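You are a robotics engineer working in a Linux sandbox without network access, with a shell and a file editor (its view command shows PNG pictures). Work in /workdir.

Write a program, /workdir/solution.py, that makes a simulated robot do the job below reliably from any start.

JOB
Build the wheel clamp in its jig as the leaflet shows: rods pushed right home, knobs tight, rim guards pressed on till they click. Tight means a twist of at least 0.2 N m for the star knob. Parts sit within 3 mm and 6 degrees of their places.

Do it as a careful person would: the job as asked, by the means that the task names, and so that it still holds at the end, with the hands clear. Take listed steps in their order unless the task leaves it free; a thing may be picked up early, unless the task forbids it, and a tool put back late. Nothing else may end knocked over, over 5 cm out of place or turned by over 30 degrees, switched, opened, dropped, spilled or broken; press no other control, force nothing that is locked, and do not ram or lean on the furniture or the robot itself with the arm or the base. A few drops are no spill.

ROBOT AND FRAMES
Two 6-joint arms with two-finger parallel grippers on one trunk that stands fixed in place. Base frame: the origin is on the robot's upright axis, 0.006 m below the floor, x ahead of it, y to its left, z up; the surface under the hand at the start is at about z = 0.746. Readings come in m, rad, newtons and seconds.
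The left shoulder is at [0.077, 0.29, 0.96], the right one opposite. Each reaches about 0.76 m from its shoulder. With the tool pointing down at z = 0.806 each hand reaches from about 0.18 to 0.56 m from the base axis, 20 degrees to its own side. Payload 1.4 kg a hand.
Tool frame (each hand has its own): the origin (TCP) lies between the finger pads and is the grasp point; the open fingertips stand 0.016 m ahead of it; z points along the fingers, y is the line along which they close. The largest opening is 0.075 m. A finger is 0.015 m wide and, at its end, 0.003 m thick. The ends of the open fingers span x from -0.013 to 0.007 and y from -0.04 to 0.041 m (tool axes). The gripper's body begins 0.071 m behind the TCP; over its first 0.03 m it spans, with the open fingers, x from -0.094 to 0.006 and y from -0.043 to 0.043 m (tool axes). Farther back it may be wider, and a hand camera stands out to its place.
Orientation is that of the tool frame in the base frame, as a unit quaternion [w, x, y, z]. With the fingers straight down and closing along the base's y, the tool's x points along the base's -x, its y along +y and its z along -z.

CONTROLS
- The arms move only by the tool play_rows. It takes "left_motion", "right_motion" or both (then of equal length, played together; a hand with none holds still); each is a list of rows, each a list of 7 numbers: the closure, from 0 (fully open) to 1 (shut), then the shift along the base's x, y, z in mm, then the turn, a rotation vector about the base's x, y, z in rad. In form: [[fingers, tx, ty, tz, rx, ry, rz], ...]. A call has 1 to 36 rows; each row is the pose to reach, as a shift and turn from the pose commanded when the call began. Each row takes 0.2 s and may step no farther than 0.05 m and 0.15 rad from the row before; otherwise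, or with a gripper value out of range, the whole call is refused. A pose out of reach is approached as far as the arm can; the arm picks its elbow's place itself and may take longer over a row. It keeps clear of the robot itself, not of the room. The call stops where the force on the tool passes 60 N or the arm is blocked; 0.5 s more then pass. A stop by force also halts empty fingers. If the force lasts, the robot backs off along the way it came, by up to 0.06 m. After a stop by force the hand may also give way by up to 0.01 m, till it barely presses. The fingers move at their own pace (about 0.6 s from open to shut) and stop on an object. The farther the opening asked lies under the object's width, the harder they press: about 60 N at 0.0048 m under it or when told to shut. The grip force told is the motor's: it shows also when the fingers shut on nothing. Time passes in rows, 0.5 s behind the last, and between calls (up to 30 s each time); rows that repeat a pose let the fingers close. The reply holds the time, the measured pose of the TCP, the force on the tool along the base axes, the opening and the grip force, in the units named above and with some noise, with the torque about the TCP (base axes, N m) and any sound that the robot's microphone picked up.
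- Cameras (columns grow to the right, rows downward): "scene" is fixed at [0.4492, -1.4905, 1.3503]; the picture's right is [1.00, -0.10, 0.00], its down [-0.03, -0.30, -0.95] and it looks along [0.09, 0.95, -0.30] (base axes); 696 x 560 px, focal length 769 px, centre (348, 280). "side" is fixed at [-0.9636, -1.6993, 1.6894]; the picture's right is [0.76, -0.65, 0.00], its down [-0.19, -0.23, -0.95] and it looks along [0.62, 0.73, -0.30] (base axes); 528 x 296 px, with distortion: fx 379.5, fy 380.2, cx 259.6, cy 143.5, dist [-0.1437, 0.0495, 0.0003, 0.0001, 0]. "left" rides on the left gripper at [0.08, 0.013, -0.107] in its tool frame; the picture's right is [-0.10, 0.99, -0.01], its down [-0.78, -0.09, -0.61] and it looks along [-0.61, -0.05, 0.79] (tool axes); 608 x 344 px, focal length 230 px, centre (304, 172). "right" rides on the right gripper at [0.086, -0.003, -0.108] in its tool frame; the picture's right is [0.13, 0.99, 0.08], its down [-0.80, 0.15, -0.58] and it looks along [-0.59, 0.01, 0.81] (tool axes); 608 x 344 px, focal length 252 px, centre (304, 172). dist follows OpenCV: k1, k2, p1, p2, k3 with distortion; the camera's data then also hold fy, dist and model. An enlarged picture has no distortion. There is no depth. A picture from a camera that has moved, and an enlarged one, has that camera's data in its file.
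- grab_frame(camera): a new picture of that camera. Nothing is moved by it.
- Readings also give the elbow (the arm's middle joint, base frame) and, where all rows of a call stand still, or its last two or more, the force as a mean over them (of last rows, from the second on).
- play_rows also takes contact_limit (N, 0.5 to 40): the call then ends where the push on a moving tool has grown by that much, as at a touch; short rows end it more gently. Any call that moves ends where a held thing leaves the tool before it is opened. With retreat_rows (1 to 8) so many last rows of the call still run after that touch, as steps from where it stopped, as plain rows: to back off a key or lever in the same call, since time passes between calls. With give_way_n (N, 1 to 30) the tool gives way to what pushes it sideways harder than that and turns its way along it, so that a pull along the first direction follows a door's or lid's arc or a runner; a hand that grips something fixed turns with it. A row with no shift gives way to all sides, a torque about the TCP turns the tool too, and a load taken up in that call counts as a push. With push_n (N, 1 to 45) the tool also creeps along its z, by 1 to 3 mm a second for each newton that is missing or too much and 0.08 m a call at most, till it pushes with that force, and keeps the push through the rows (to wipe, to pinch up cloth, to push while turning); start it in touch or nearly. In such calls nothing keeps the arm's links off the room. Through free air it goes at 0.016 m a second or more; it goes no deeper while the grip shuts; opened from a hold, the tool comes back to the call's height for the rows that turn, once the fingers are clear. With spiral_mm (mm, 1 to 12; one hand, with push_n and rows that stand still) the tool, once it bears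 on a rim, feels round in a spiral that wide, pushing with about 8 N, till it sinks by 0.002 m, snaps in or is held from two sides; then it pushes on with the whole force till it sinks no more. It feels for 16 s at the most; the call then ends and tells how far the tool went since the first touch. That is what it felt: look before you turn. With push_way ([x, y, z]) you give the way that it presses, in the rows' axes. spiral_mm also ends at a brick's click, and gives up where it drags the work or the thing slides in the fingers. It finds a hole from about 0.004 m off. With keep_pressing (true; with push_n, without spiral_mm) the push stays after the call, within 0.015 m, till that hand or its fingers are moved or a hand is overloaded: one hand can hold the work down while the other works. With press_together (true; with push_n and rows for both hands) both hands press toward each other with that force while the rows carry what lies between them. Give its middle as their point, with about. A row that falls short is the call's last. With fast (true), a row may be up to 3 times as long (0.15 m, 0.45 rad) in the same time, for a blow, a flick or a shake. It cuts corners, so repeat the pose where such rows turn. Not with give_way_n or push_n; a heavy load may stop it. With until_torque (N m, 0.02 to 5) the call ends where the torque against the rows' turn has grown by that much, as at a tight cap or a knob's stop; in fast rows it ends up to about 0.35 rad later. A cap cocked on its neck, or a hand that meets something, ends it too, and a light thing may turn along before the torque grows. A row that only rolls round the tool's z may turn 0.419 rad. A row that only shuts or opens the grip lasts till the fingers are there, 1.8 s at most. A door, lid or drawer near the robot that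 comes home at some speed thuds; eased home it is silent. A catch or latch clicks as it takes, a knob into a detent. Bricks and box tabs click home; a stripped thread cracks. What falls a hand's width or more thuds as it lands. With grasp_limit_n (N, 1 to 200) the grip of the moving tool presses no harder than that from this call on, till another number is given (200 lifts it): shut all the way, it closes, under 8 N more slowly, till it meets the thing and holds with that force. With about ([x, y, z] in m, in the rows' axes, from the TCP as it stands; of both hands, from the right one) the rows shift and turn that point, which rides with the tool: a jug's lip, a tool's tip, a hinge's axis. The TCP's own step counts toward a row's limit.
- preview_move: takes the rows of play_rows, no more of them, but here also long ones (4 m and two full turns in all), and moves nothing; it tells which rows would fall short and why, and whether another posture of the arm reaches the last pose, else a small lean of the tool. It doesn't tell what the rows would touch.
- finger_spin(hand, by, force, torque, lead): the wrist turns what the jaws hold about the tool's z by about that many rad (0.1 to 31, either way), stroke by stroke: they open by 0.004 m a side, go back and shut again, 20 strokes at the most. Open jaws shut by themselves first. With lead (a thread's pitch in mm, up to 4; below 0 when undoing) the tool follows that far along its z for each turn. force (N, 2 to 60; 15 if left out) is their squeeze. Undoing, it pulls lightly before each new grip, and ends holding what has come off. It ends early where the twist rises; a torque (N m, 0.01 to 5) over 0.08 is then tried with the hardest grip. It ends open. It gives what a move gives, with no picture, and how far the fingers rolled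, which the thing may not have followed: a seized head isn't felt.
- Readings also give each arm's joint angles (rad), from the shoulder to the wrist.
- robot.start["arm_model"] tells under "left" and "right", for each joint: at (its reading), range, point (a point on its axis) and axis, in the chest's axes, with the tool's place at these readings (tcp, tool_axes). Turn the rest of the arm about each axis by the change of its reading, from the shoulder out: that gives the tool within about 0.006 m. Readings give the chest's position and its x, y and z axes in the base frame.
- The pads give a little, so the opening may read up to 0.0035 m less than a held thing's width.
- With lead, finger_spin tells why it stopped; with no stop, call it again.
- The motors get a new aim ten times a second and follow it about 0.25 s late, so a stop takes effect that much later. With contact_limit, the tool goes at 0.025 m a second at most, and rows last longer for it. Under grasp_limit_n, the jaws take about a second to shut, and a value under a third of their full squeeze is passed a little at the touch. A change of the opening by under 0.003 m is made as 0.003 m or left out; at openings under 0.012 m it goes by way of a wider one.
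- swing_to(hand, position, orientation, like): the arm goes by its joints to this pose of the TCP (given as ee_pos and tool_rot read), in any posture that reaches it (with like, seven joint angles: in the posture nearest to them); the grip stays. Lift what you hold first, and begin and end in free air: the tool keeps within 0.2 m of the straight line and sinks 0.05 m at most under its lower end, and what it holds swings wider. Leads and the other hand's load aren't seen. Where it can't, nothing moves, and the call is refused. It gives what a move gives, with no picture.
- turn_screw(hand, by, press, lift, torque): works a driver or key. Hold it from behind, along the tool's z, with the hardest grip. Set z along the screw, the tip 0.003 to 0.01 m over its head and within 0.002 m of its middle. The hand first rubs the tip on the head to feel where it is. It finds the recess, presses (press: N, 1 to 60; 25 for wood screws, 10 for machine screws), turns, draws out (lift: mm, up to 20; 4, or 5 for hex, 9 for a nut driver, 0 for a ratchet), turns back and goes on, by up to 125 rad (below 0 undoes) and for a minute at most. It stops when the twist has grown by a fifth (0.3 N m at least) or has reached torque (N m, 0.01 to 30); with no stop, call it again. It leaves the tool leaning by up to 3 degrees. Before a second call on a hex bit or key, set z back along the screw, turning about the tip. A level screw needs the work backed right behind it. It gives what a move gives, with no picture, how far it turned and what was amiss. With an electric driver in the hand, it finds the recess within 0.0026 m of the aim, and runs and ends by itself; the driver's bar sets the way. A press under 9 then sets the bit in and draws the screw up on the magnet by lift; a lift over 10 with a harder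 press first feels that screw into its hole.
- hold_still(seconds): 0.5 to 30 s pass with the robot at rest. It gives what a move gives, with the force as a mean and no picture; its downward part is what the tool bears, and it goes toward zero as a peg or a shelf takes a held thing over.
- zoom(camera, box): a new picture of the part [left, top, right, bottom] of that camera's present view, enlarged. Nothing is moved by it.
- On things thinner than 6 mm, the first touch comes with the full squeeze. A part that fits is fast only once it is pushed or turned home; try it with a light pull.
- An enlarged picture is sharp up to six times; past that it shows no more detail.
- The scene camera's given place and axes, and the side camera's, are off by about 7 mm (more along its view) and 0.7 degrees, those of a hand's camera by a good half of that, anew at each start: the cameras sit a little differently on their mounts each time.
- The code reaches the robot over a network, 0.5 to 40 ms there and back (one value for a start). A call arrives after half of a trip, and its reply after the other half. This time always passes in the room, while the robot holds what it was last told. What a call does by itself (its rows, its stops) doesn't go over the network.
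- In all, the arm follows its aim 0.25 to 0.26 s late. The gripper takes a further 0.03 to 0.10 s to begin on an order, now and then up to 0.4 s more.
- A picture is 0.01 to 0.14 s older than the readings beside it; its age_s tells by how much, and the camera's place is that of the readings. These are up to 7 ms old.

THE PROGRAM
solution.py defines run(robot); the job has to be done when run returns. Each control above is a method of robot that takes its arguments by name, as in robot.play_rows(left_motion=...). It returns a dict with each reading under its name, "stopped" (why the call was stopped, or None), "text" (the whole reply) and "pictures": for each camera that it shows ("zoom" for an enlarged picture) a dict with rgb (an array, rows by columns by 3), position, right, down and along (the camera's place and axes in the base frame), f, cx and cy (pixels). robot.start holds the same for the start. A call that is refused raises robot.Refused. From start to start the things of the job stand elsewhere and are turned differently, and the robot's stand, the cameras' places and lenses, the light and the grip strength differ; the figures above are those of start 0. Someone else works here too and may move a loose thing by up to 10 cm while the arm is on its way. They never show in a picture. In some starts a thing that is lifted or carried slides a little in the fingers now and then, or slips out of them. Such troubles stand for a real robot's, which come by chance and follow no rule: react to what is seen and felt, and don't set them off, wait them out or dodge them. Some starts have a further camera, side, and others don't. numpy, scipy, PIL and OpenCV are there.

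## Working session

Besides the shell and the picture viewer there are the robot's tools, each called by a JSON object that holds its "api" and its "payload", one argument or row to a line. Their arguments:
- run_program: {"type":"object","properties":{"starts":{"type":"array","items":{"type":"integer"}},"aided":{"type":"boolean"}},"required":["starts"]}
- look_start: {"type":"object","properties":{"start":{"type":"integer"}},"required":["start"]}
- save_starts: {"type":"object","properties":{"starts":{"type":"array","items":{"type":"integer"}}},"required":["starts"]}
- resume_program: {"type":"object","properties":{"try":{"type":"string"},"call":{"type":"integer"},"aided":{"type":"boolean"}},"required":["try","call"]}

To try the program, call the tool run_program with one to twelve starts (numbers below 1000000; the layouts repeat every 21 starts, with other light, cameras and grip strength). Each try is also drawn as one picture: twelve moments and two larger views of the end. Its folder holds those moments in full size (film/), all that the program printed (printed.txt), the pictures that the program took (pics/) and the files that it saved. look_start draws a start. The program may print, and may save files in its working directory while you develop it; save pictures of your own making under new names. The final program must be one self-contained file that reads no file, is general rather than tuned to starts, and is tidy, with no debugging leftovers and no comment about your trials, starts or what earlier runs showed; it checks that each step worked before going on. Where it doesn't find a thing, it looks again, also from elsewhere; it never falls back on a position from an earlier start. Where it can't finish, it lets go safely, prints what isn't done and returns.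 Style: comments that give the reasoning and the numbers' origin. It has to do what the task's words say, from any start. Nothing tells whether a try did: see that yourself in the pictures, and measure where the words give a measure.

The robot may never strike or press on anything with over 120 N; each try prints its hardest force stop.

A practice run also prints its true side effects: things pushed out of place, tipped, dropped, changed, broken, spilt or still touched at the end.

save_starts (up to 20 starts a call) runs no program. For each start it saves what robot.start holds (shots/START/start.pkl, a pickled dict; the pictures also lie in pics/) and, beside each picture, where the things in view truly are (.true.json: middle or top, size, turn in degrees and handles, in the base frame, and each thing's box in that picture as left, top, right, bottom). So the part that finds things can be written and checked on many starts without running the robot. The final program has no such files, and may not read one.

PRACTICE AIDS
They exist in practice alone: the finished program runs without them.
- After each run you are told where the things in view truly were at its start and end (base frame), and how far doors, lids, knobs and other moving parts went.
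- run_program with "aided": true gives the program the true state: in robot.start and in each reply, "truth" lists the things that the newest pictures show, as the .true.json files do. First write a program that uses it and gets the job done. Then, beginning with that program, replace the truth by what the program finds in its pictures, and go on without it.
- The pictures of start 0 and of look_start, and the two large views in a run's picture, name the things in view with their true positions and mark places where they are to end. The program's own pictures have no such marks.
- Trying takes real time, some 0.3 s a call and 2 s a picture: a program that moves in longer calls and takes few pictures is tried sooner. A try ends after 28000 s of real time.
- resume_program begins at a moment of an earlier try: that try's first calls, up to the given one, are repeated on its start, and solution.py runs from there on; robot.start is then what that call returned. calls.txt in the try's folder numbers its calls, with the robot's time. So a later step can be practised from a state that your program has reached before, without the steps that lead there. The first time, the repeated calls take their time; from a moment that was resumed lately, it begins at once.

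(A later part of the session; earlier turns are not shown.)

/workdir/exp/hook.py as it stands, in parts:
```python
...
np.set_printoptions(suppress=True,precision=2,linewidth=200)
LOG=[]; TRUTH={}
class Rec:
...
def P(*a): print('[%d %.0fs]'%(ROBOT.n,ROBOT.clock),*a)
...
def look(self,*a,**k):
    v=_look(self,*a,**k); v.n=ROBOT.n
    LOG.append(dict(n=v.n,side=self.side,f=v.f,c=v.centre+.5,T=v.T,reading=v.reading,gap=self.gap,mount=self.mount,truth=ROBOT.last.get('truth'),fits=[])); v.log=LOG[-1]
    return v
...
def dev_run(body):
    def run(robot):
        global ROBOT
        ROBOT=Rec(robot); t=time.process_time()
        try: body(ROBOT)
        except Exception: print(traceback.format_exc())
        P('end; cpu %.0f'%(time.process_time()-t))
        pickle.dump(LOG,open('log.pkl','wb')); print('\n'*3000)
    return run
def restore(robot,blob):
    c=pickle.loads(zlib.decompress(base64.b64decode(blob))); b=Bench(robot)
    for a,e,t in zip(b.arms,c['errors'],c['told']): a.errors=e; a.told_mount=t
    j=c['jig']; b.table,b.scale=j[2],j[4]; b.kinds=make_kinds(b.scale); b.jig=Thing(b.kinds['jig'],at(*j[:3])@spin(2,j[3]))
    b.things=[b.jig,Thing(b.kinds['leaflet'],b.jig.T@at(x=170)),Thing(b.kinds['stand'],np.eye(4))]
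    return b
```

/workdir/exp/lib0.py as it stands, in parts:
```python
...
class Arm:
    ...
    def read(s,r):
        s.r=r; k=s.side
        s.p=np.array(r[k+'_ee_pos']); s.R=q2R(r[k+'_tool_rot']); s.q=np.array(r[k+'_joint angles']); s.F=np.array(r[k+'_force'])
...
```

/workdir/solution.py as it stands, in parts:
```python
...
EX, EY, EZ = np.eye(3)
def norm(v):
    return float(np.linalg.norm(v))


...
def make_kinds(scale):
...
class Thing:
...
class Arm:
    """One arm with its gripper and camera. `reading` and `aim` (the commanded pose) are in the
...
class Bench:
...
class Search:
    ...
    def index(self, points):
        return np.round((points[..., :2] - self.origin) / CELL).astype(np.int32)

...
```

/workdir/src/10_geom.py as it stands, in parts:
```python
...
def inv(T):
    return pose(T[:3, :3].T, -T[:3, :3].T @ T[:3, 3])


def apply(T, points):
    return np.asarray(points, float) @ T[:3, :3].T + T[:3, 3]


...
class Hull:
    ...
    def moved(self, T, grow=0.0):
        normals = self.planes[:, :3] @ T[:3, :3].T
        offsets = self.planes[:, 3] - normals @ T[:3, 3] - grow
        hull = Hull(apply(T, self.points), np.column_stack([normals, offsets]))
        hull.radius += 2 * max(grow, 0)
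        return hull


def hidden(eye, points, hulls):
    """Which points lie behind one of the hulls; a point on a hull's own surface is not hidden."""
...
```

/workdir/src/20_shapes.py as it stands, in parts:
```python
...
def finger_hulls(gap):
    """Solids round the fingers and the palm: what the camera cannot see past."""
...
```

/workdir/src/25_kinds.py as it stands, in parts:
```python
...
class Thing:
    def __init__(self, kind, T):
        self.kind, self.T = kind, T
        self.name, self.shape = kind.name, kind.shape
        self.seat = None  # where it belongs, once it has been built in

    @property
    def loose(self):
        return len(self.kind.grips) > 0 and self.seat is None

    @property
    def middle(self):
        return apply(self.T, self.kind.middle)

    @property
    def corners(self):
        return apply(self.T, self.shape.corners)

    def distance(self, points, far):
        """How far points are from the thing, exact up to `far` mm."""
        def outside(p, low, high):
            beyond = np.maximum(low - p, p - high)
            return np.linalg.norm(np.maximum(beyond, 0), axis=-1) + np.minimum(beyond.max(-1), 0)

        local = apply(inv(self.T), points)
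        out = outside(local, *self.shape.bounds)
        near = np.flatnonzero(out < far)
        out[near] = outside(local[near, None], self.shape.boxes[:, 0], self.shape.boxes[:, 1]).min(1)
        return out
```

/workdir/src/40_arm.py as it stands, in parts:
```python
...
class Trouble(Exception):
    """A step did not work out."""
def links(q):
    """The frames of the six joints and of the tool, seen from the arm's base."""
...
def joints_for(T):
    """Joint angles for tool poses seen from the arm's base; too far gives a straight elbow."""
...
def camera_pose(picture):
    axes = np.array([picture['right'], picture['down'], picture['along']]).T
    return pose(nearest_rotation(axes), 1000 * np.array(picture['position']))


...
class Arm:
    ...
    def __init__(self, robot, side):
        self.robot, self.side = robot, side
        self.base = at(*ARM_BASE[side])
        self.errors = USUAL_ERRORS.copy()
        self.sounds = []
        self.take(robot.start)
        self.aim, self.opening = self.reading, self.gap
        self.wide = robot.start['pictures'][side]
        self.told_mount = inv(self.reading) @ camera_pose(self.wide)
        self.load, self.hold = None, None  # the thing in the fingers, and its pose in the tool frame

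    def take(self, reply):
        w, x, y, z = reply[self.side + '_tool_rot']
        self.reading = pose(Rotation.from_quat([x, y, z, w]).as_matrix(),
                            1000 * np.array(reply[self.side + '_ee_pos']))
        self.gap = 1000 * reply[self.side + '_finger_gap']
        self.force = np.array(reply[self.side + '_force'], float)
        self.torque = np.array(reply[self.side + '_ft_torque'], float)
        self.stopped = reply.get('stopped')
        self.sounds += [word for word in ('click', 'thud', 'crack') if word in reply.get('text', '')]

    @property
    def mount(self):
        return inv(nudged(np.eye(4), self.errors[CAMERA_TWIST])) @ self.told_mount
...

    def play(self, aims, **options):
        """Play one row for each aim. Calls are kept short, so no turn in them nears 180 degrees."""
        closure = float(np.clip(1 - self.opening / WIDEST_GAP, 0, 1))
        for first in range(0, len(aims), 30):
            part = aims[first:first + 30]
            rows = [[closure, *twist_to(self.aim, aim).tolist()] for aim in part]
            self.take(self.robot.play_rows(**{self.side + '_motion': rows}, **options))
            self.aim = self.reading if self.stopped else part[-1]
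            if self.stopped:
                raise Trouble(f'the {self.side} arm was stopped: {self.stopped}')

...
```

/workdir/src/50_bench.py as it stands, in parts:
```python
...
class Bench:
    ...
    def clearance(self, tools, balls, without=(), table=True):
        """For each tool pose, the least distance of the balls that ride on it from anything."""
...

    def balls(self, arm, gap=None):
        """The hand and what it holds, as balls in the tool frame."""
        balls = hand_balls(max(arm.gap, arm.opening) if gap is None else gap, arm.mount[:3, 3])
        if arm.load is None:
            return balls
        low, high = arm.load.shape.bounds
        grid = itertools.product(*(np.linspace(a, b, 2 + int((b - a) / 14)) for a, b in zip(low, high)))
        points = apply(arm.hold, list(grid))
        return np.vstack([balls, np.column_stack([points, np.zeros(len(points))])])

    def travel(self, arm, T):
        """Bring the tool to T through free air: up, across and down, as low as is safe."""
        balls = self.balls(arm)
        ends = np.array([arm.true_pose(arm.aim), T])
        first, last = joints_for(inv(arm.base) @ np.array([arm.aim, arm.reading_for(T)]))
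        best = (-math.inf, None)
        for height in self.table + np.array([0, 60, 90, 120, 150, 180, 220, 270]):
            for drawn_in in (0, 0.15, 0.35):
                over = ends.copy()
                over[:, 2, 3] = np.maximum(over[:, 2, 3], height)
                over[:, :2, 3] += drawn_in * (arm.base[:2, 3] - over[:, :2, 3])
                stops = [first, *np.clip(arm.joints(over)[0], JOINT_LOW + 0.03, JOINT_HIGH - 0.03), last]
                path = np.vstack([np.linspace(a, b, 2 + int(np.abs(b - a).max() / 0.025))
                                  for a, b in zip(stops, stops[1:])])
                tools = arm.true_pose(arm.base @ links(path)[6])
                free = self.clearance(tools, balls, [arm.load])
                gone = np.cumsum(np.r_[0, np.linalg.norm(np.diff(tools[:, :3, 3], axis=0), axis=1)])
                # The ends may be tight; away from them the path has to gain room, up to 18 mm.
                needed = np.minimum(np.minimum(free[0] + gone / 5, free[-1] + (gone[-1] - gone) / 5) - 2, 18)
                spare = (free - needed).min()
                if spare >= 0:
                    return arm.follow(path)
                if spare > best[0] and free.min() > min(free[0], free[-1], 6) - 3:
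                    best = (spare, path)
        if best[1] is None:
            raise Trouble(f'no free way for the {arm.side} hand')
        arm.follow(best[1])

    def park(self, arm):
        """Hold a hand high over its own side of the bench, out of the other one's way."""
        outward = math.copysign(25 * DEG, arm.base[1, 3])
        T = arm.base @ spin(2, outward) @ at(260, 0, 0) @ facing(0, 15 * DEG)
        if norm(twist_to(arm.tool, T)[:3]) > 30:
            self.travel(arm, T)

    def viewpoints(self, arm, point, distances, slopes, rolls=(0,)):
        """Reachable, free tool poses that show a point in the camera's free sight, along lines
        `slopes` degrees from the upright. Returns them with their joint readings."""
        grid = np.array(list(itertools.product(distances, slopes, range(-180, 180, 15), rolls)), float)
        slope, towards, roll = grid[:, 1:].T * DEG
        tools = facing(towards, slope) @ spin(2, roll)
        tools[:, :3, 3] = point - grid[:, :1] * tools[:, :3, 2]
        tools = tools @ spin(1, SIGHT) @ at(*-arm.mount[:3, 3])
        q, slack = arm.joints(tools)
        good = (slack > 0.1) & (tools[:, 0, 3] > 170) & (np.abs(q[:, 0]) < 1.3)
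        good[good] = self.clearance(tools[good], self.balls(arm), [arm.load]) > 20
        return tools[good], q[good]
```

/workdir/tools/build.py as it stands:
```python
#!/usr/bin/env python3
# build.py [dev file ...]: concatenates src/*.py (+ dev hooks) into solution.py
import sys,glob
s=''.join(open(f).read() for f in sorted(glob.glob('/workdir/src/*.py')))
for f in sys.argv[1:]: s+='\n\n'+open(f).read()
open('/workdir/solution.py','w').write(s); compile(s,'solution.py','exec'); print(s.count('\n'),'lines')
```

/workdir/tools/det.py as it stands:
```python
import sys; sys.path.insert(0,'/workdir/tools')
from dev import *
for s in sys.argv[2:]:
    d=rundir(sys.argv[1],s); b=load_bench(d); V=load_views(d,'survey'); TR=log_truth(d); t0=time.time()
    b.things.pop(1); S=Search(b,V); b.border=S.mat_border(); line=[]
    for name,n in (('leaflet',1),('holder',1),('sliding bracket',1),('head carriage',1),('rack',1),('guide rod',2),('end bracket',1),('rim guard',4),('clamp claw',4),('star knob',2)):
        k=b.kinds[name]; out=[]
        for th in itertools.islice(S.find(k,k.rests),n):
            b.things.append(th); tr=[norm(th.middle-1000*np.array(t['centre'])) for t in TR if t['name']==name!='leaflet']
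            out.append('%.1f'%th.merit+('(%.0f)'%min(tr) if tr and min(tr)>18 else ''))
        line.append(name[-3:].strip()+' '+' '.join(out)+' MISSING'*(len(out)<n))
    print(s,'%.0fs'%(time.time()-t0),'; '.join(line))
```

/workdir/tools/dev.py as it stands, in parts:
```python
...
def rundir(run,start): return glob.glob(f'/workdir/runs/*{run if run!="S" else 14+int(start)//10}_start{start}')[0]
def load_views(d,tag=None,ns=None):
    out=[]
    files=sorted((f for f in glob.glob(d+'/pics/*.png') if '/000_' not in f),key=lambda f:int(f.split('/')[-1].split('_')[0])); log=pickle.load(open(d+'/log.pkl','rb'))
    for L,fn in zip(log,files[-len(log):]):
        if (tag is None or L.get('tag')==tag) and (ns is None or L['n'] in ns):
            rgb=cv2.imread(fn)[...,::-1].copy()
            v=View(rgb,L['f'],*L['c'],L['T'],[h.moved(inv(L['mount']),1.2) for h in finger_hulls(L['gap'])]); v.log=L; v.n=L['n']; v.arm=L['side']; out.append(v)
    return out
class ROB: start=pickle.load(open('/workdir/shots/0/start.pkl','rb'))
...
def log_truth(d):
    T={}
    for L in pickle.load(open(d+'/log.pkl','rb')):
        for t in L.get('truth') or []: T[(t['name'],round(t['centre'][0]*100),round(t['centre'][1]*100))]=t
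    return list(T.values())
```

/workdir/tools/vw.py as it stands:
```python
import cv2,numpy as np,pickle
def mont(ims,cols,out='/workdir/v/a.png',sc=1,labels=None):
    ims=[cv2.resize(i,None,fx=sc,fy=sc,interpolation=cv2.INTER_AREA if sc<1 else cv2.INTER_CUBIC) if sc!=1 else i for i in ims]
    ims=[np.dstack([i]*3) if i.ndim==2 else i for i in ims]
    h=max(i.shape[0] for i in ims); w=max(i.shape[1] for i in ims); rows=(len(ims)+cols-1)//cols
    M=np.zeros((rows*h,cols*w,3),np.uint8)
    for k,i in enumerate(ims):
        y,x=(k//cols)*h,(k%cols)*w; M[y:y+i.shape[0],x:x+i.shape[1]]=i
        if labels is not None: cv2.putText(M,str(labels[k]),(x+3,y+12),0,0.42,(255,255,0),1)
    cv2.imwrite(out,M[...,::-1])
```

View /workdir/v/a.png

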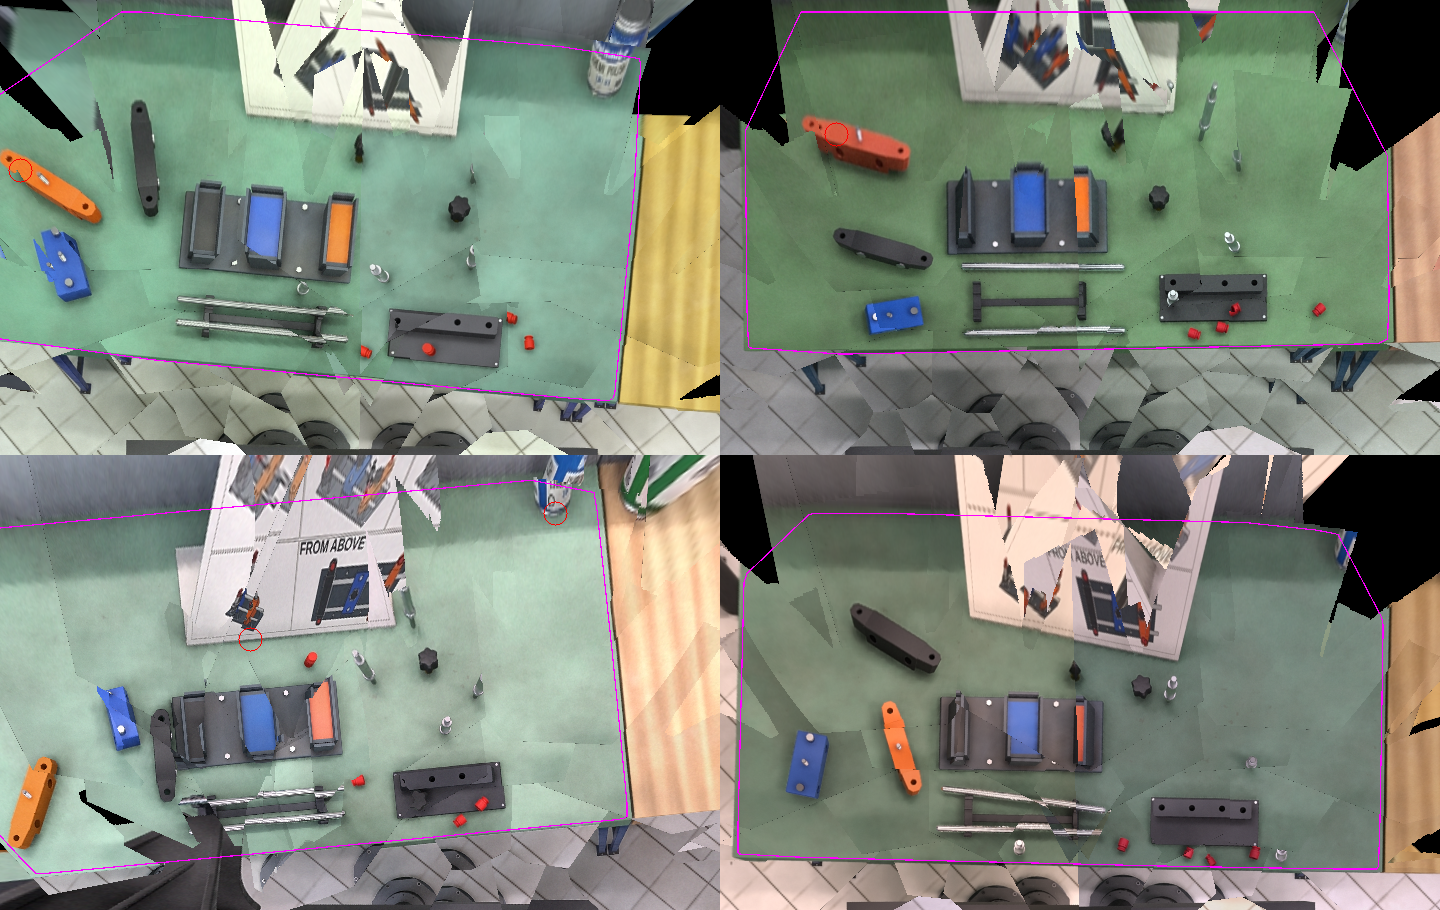

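```bash
cd /workdir && python3 - <<'E'
p='exp/hook.py'; s=open(p).read()
s=s[:s.index('def restore(')]
s=s.replace("pickle.dump(LOG,open('log.pkl','wb'));","pickle.dump(LOG,open('log.pkl','wb')); pickle.dump(PLAY,open('play.pkl','wb')); pickle.dump(CKPT,open('ckpt.pkl','wb'));")
s=s.replace("LOG=[]; TRUTH={}","LOG=[]; PLAY=[]; CKPT={}")
s+='''_play=Arm.play
def play(self,aims,**k):
    try: _play(self,aims,**k)
    finally: PLAY.append(dict(n=ROBOT.n,side=self.side,aim=self.aim,reading=self.reading,force=self.force,torque=self.torque,gap=self.gap))
Arm.play=play
def state_of(b):
    return dict(table=b.table,scale=b.scale,border=b.border,unseen=b.unseen,things=[(t.name,t.T,t.seat) for t in b.things],
        arms=[dict(errors=a.errors,told_mount=a.told_mount,aim=a.aim,opening=a.opening,hold=a.hold,load=a.load and b.things.index(a.load)) for a in b.arms],
        wide=[dict(f=a.wide['f'],cx=a.wide['cx'],cy=a.wide['cy'],shape=np.shape(a.wide['rgb'])) for a in b.arms])
def ckpt(b,tag): CKPT[ROBOT.n]=pickle.loads(pickle.dumps(state_of(b))); P('CKPT',tag)
def restore(robot):
    states=pickle.loads(zlib.decompress(base64.b64decode(BLOB)))
    c=min(states,key=lambda c:norm(np.subtract(c.get('key',0),robot.start['left_ee_pos']+robot.start['right_ee_pos'])))
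    if 'key' not in c: robot.start['pictures']={s:dict(w,rgb=np.zeros(w['shape'],np.uint8),right=EX,down=EY,along=EZ,position=EX) for s,w in zip(('right','left'),c['wide'])}
    b=Bench(robot); b.table,b.scale,b.border,b.unseen=c['table'],c['scale'],c['border'],c['unseen']; b.kinds=make_kinds(b.scale)
    for n,T,seat in c['things']: b.things.append(Thing(b.kinds[n],T)); b.things[-1].seat=seat
    b.jig=b.things[0]
    for a,d in zip(b.arms,c['arms']):
        a.__dict__.update(d)
        if a.load is not None: a.load=b.things[a.load]
    return b
def true_of(th,truth=None):
    c=[t for t in truth or ROBOT.truth or [] if t['name']==th.name]
    return min(c,key=lambda t:norm(th.middle-1000*np.array(t['centre']))) if c else None
def terr(th):
    t=true_of(th); return (th.middle-1000*np.array(t['centre'])).round(1) if t else None
'''
open(p,'w').write(s)
open('tools/build.py','w').write('''#!/usr/bin/env python3
# build.py [dev file ...] [S | RUN:START:CALL]: concatenates src/*.py (+ dev hooks, + state blob) into solution.py
import sys,glob,pickle,zlib,base64
s=''.join(open(f).read() for f in sorted(glob.glob('/workdir/src/*.py')))
for f in sys.argv[1:]:
    if f.endswith('.py'): s+='\\n\\n'+open(f).read(); continue
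    if f=='S': st=[pickle.load(open(g,'rb')) for g in glob.glob('/workdir/exp/state/*.pkl')]
    else:
        r,k,n=f.split(':'); st=[pickle.load(open(glob.glob(f'/workdir/runs/*{r}_start{k}*/ckpt.pkl')[0],'rb'))[int(n)]]
    s+='\\nBLOB=%r\\n'%base64.b64encode(zlib.compress(pickle.dumps(st))).decode()
open('/workdir/solution.py','w').write(s); compile(s,'solution.py','exec'); print(s.count('\\n'),'lines')
''')
p='tools/det.py'; s=open(p).read()
s+='''    import os; os.makedirs('/workdir/exp/state',exist_ok=True); st=pickle.load(open(f'/workdir/shots/{s}/start.pkl','rb'))
    pickle.dump(dict(key=list(st['left_ee_pos'])+list(st['right_ee_pos']),table=b.table,scale=b.scale,border=b.border,unseen=90,things=[(t.name,t.T,None) for t in b.things],arms=[dict(errors=a.errors,told_mount=a.told_mount) for a in b.arms]),open(f'/workdir/exp/state/{s}.pkl','wb'))
'''
open(p,'w').write(s)
E
python3 tools/det.py S 0 1 2 3 4 5 6 7 8 9 > /tmp/o1 & python3 tools/det.py S 10 11 12 13 14 15 16 17 18 19 > /tmp/o2; wait; ls exp/state | wc -l; python3 -c "
import sys; sys.path.insert(0,'tools')
from dev import *
for t in log_truth(rundir('S',18)):
    if t['name'] in ('rim guard','end bracket'): print(t)
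print(type(ROB.start['left_ee_pos']))
"
```

```text
20
{'name': 'end bracket', 'centre': [0.443, 0.393, 0.75], 'size': [0.037, 0.182, 0.031], 'yaw': 95.0, 'tilt': 0, 'foot_top_z': [0.735, 0.765]}
{'name': 'rim guard', 'centre': [0.395, 0.004, 0.744], 'size': [0.018, 0.018, 0.022], 'yaw': 102.0, 'tilt': 90, 'foot_top_z': [0.735, 0.753]}
{'name': 'rim guard', 'centre': [0.631, 0.106, 0.746], 'size': [0.018, 0.018, 0.022], 'yaw': -106.0, 'tilt': 0, 'foot_top_z': [0.735, 0.757]}
{'name': 'rim guard', 'centre': [0.319, -0.196, 0.744], 'size': [0.018, 0.018, 0.022], 'yaw': 128.0, 'tilt': 90, 'foot_top_z': [0.735, 0.753]}
{'name': 'rim guard', 'centre': [0.35, -0.238, 0.751], 'size': [0.018, 0.018, 0.022], 'yaw': -41.0, 'tilt': 90, 'foot_top_z': [0.742, 0.76]}
<class 'list'>
```

```bash
cd /workdir && python3 - <<'E'
p='src/40_arm.py'; s=open(p).read()
s=s.replace('''    def play(self, aims, **options):''','''    def skeleton(self, q):
        """Points from the elbow to the fingers; no part of the arm is over 65 mm from them."""
        frames = [self.base @ frame for frame in links(q)]
        elbow, bend, wrist = (frame[..., :3, 3] for frame in frames[2:5])
        hand = [frames[6][..., :3, :] @ (x, 0, z, 1) for x, z in ((-50, -90), (70, -115), (-20, -35))]
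        return np.stack([*np.linspace(elbow, bend, 5), wrist, *hand], -2)

    def play(self, aims, **options):''')
s=s.replace('''        self.sounds = []
        self.take(robot.start)''','''        self.sounds = []
        self.load, self.hold = None, None  # the thing in the fingers, and its pose in the tool frame
        self.take(robot.start)''')
s=s.replace('''camera_pose(self.wide)
        self.load, self.hold = None, None  # the thing in the fingers, and its pose in the tool frame
''','''camera_pose(self.wide)
''')
s=s.replace('''if word in reply.get('text', '')]
''','''if word in reply.get('text', '')]
        if self.load:
            self.load.T = self.tool @ self.hold
''')
s=s.replace('''    @property
    def tool(self):''','''    @property
    def q(self):
        return joints_for(inv(self.base) @ self.reading)

    @property
    def tool(self):''')
open(p,'w').write(s)
p='src/50_bench.py'; s=open(p).read()
s=s.replace('''    def balls(self, arm, gap=None):''','''    def other(self, arm):
        return self.arms[arm is self.arms[0]]

    def apart(self, arm, q):
        """For each posture, how far the arm stays from the other one."""
        other = self.other(arm).skeleton(self.other(arm).q)
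        return np.linalg.norm(arm.skeleton(q)[:, :, None] - other, axis=3).min((1, 2)) - 2 * 65

    def balls(self, arm, gap=None):''')
s=s.replace("free = self.clearance(tools, balls, [arm.load])\n","free = np.minimum(self.clearance(tools, balls, [arm.load]), self.apart(arm, path))\n")
s=s.replace("& (np.abs(q[:, 0]) < 1.3)\n","& (np.abs(q[:, 0]) < 1.3) & (self.apart(arm, q) > 30)\n")
s+='''
    def vantage(self, arm, thing, marks, distances=(220, 280, 340, 400), slopes=(25, 40, 55)):
        """Tool poses from which the camera sees these points of a thing, and a cost for each."""
        middle = marks.mean(0)
        tools, q = self.viewpoints(arm, middle, distances, slopes)
        eyes = (tools @ arm.mount)[:, :3, 3]
        other = self.other(arm)
        hulls = self.hulls(thing, middle) + [hull.moved(other.tool) for hull in finger_hulls(other.gap)]
        costs = np.linalg.norm(eyes - middle, axis=1) / 150 + np.abs(q[:, 4:]).sum(1)
        return tools, costs + 8 * np.array([hidden(eye, marks, hulls).mean() for eye in eyes])

    def face(self, thing, marks):
        """Bring whichever camera does it best into sight of these points; returns its arm."""
        offers = [(cost, arm, T) for arm in self.arms for T, cost in zip(*self.vantage(arm, thing, marks))]
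        if not offers:
            raise Trouble(f'no camera can get near the {thing.name}')
        _, arm, T = min(offers, key=lambda offer: offer[0])
        self.park(self.other(arm))
        self.travel(arm, T)
        return arm
'''
open(p,'w').write(s)
p='src/25_kinds.py'; s=open(p).read()
s=s.replace('''    def distance(self''','''    @property
    def marks(self):
        """A few points spread over the thing."""
        return self.corners[np.linspace(0, len(self.shape.corners) - 1, 12).astype(int)]

    def distance(self''')
open(p,'w').write(s)
E
cat > exp/e8.py <<'E'
@dev_run
def run(robot):
    b=restore(robot)
    for i,t in sorted(enumerate(b.things),key=lambda x:x[1].middle[1]):
        if t.loose or t.name=='holder':
            a=b.face(t,t.marks)
            ends=[apply(t.T,[[0,0,k*160],[0,0,k*120]]) for k in (-1,1)] if t.name=='guide rod' else [t.corners]
            for e in ends: a.look(e,30 if len(ends)>1 else 15).log.update(tag='insp',thing=i)
    ckpt(b,'end')
E
python3 tools/build.py exp/hook.py exp/e8.py S
```

```text
1500 lines
```

{"api": "run_program", "payload": {
  "starts": [1,6,18,10],
  "aided": true
}}

```text
start 1: the program ran to its end; ended at 58 s after 38 calls; force stops 0; side effects: none; picture: runs/016_start1/film.png
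truly, at the start (base frame, m): end bracket middle [0.699, 0.428, 0.753], turned 97.0 degrees; head carriage middle [0.501, 0.58, 0.76], turned -75.0 degrees; sliding bracket middle [0.648, 0.597, 0.76], turned -31.0 degrees; guide rod middle [0.378, 0.202, 0.757], turned 175.0 degrees; guide rod middle [0.428, 0.198, 0.757], turned 175.0 degrees; clamp claw middle [0.461, 0.126, 0.77], turned -68.0 degrees; clamp claw middle [0.514, -0.215, 0.77], turned 114.0 degrees; clamp claw middle [0.49, -0.051, 0.77], turned -16.0 degrees; clamp claw middle [0.687, -0.219, 0.77], turned -6.0 degrees; star knob middle [0.729, 0.008, 0.752], turned -172.0 degrees; star knob middle [0.615, -0.188, 0.752], turned 137.0 degrees; rim guard middle [0.343, -0.008, 0.746], turned -115.0 degrees; rim guard middle [0.348, -0.141, 0.756], turned -103.0 degrees; rim guard middle [0.413, -0.299, 0.746], turned -109.0 degrees; rim guard middle [0.366, -0.336, 0.746], turned 6.0 degrees
truly, at the end (base frame, m): end bracket middle [0.699, 0.428, 0.753], turned 97.0 degrees; head carriage middle [0.501, 0.58, 0.76], turned -75.0 degrees; sliding bracket middle [0.648, 0.597, 0.76], turned -31.0 degrees; guide rod middle [0.378, 0.202, 0.757], turned 175.0 degrees; guide rod middle [0.428, 0.198, 0.757], turned 175.0 degrees; clamp claw middle [0.461, 0.126, 0.77], turned -68.0 degrees; clamp claw middle [0.514, -0.215, 0.77], turned 114.0 degrees; clamp claw middle [0.49, -0.051, 0.77], turned -16.0 degrees; clamp claw middle [0.687, -0.219, 0.77], turned -6.0 degrees; star knob middle [0.729, 0.008, 0.752], turned -172.0 degrees; star knob middle [0.615, -0.188, 0.752], turned 137.0 degrees; rim guard middle [0.343, -0.008, 0.746], turned -115.0 degrees; rim guard middle [0.348, -0.141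, 0.756], turned -103.0 degrees; rim guard middle [0.413, -0.299, 0.746], turned -109.0 degrees; rim guard middle [0.366, -0.336, 0.746], turned 6.0 degrees

start 6: the program ran to its end; ended at 66 s after 38 calls; force stops 0; side effects: none; picture: runs/016_start6/film.png
truly, at the start (base frame, m): end bracket middle [0.54, 0.393, 0.756], turned -16.0 degrees; head carriage middle [0.416, 0.374, 0.762], turned -170.0 degrees; sliding bracket middle [0.73, 0.433, 0.762], turned -16.0 degrees; guide rod middle [0.387, 0.071, 0.747], turned -179.0 degrees; guide rod middle [0.514, 0.073, 0.747], turned 180.0 degrees; clamp claw middle [0.713, -0.314, 0.772], turned -150.0 degrees; clamp claw middle [0.441, -0.183, 0.779], turned 71.0 degrees; clamp claw middle [0.772, -0.239, 0.772], turned 0.0 degrees; clamp claw middle [0.55, -0.311, 0.772], turned -13.0 degrees; star knob middle [0.755, -0.068, 0.755], turned 93.0 degrees; star knob middle [0.637, -0.154, 0.755], turned -152.0 degrees; rim guard middle [0.382, -0.226, 0.749], turned -109.0 degrees; rim guard middle [0.428, -0.308, 0.757], turned -65.0 degrees; rim guard middle [0.394, -0.28, 0.749], turned -104.0 degrees; rim guard middle [0.43, -0.474, 0.749], turned 134.0 degrees
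truly, at the end (base frame, m): end bracket middle [0.54, 0.393, 0.756], turned -16.0 degrees; head carriage middle [0.416, 0.374, 0.762], turned -170.0 degrees; sliding bracket middle [0.73, 0.433, 0.762], turned -16.0 degrees; guide rod middle [0.387, 0.071, 0.747], turned -179.0 degrees; guide rod middle [0.514, 0.073, 0.747], turned 180.0 degrees; clamp claw middle [0.713, -0.314, 0.772], turned -150.0 degrees; clamp claw middle [0.441, -0.183, 0.779], turned 71.0 degrees; clamp claw middle [0.772, -0.239, 0.772], turned 0.0 degrees; clamp claw middle [0.55, -0.311, 0.772], turned -13.0 degrees; star knob middle [0.755, -0.068, 0.755], turned 93.0 degrees; star knob middle [0.637, -0.154, 0.755], turned -152.0 degrees; rim guard middle [0.382, -0.226, 0.749], turned -109.0 degrees; rim guard middle [0.428, -0.308, 0.757], turned -65.0 degrees; rim guard middle [0.394, -0.28, 0.749], turned -104.0 degrees; rim guard middle [0.43, -0.474, 0.749], turned 134.0 degrees

start 18: the program ran to its end; ended at 0 s after 0 calls; force stops 0; side effects: none; picture: runs/016_start18/film.png
truly, at the start (base frame, m): end bracket middle [0.443, 0.393, 0.75], turned 95.0 degrees; head carriage middle [0.513, 0.478, 0.757], turned -76.0 degrees; sliding bracket middle [0.346, 0.637, 0.757], turned -108.0 degrees; guide rod middle [0.315, 0.187, 0.755], turned -174.0 degrees; guide rod middle [0.363, 0.192, 0.755], turned -174.0 degrees; clamp claw middle [0.566, -0.223, 0.766], turned 54.0 degrees; clamp claw middle [0.593, -0.023, 0.766], turned 107.0 degrees; clamp claw middle [0.494, -0.163, 0.766], turned 26.0 degrees; clamp claw middle [0.705, -0.102, 0.766], turned 38.0 degrees; star knob middle [0.361, -0.121, 0.757], turned -49.0 degrees; star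 knob middle [0.62, -0.131, 0.749], turned 8.0 degrees; rim guard middle [0.395, 0.004, 0.744], turned 102.0 degrees; rim guard middle [0.631, 0.106, 0.746], turned -106.0 degrees; rim guard middle [0.319, -0.196, 0.744], turned 128.0 degrees; rim guard middle [0.35, -0.238, 0.751], turned -41.0 degrees
truly, at the end (base frame, m): end bracket middle [0.443, 0.393, 0.75], turned 95.0 degrees; head carriage middle [0.513, 0.478, 0.757], turned -76.0 degrees; sliding bracket middle [0.346, 0.637, 0.757], turned -108.0 degrees; guide rod middle [0.315, 0.187, 0.755], turned -174.0 degrees; guide rod middle [0.363, 0.192, 0.755], turned -174.0 degrees; clamp claw middle [0.566, -0.223, 0.766], turned 54.0 degrees; clamp claw middle [0.593, -0.023, 0.766], turned 107.0 degrees; clamp claw middle [0.494, -0.163, 0.766], turned 26.0 degrees; clamp claw middle [0.705, -0.102, 0.766], turned 38.0 degrees; star knob middle [0.361, -0.121, 0.757], turned -49.0 degrees; star knob middle [0.62, -0.131, 0.749], turned 8.0 degrees; rim guard middle [0.395, 0.004, 0.744], turned 102.0 degrees; rim guard middle [0.631, 0.106, 0.746], turned -106.0 degrees; rim guard middle [0.319, -0.196, 0.744], turned 128.0 degrees; rim guard middle [0.35, -0.238, 0.751], turned -41.0 degrees

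start 10: the program ran to its end; ended at 67 s after 38 calls; force stops 0; side effects: none; picture: runs/016_start10/film.png
truly, at the start (base frame, m): end bracket middle [0.38, 0.405, 0.755], turned -12.0 degrees; head carriage middle [0.293, 0.28, 0.761], turned -172.0 degrees; sliding bracket middle [0.592, 0.355, 0.761], turned 106.0 degrees; guide rod middle [0.259, 0.016, 0.759], turned 175.0 degrees; guide rod middle [0.347, -0.029, 0.746], turned 175.0 degrees; clamp claw middle [0.486, -0.345, 0.771], turned -160.0 degrees; clamp claw middle [0.589, -0.344, 0.771], turned 135.0 degrees; clamp claw middle [0.389, -0.475, 0.771], turned -144.0 degrees; clamp claw middle [0.423, -0.242, 0.771], turned 27.0 degrees; star knob middle [0.495, -0.278, 0.754], turned -57.0 degrees; star knob middle [0.423, -0.37, 0.754], turned 22.0 degrees; rim guard middle [0.239, -0.175, 0.748], turned -142.0 degrees; rim guard middle [0.251, -0.239, 0.758], turned -108.0 degrees; rim guard middle [0.188, -0.281, 0.748], turned -109.0 degrees; rim guard middle [0.222, -0.451, 0.75], turned -81.0 degrees; leaflet middle [0.685, 0.032, 0.872], turned -82.0 degrees
truly, at the end (base frame, m): end bracket middle [0.38, 0.405, 0.755], turned -12.0 degrees; head carriage middle [0.293, 0.28, 0.761], turned -172.0 degrees; sliding bracket middle [0.592, 0.355, 0.761], turned 106.0 degrees; guide rod middle [0.259, 0.016, 0.759], turned 175.0 degrees; guide rod middle [0.347, -0.029, 0.746], turned 175.0 degrees; clamp claw middle [0.486, -0.345, 0.771], turned -160.0 degrees; clamp claw middle [0.589, -0.344, 0.771], turned 135.0 degrees; clamp claw middle [0.389, -0.475, 0.771], turned -144.0 degrees; clamp claw middle [0.423, -0.242, 0.771], turned 27.0 degrees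; star knob middle [0.495, -0.278, 0.754], turned -57.0 degrees; star knob middle [0.423, -0.37, 0.754], turned 22.0 degrees; rim guard middle [0.239, -0.175, 0.748], turned -142.0 degrees; rim guard middle [0.251, -0.239, 0.758], turned -108.0 degrees; rim guard middle [0.188, -0.281, 0.748], turned -109.0 degrees; rim guard middle [0.222, -0.451, 0.75], turned -81.0 degrees
```

```bash
cd /workdir && tools/pr 016 18 3; cat > /tmp/d3.py <<'E'
import sys; sys.path.insert(0,'/workdir/tools')
from dev import *
V=load_views(rundir('016',6),'insp')
mont([cv2.resize(v.rgb,None,fx=.6,fy=.6,interpolation=cv2.INTER_AREA) for v in V],4)
E
rm -f v/a.png; python3 /tmp/d3.py
```

```text
    raise Trouble(f'no camera can get near the {thing.name}')
<run_path>.Trouble: no camera can get near the star knob
[0 0s] end; cpu 0
```

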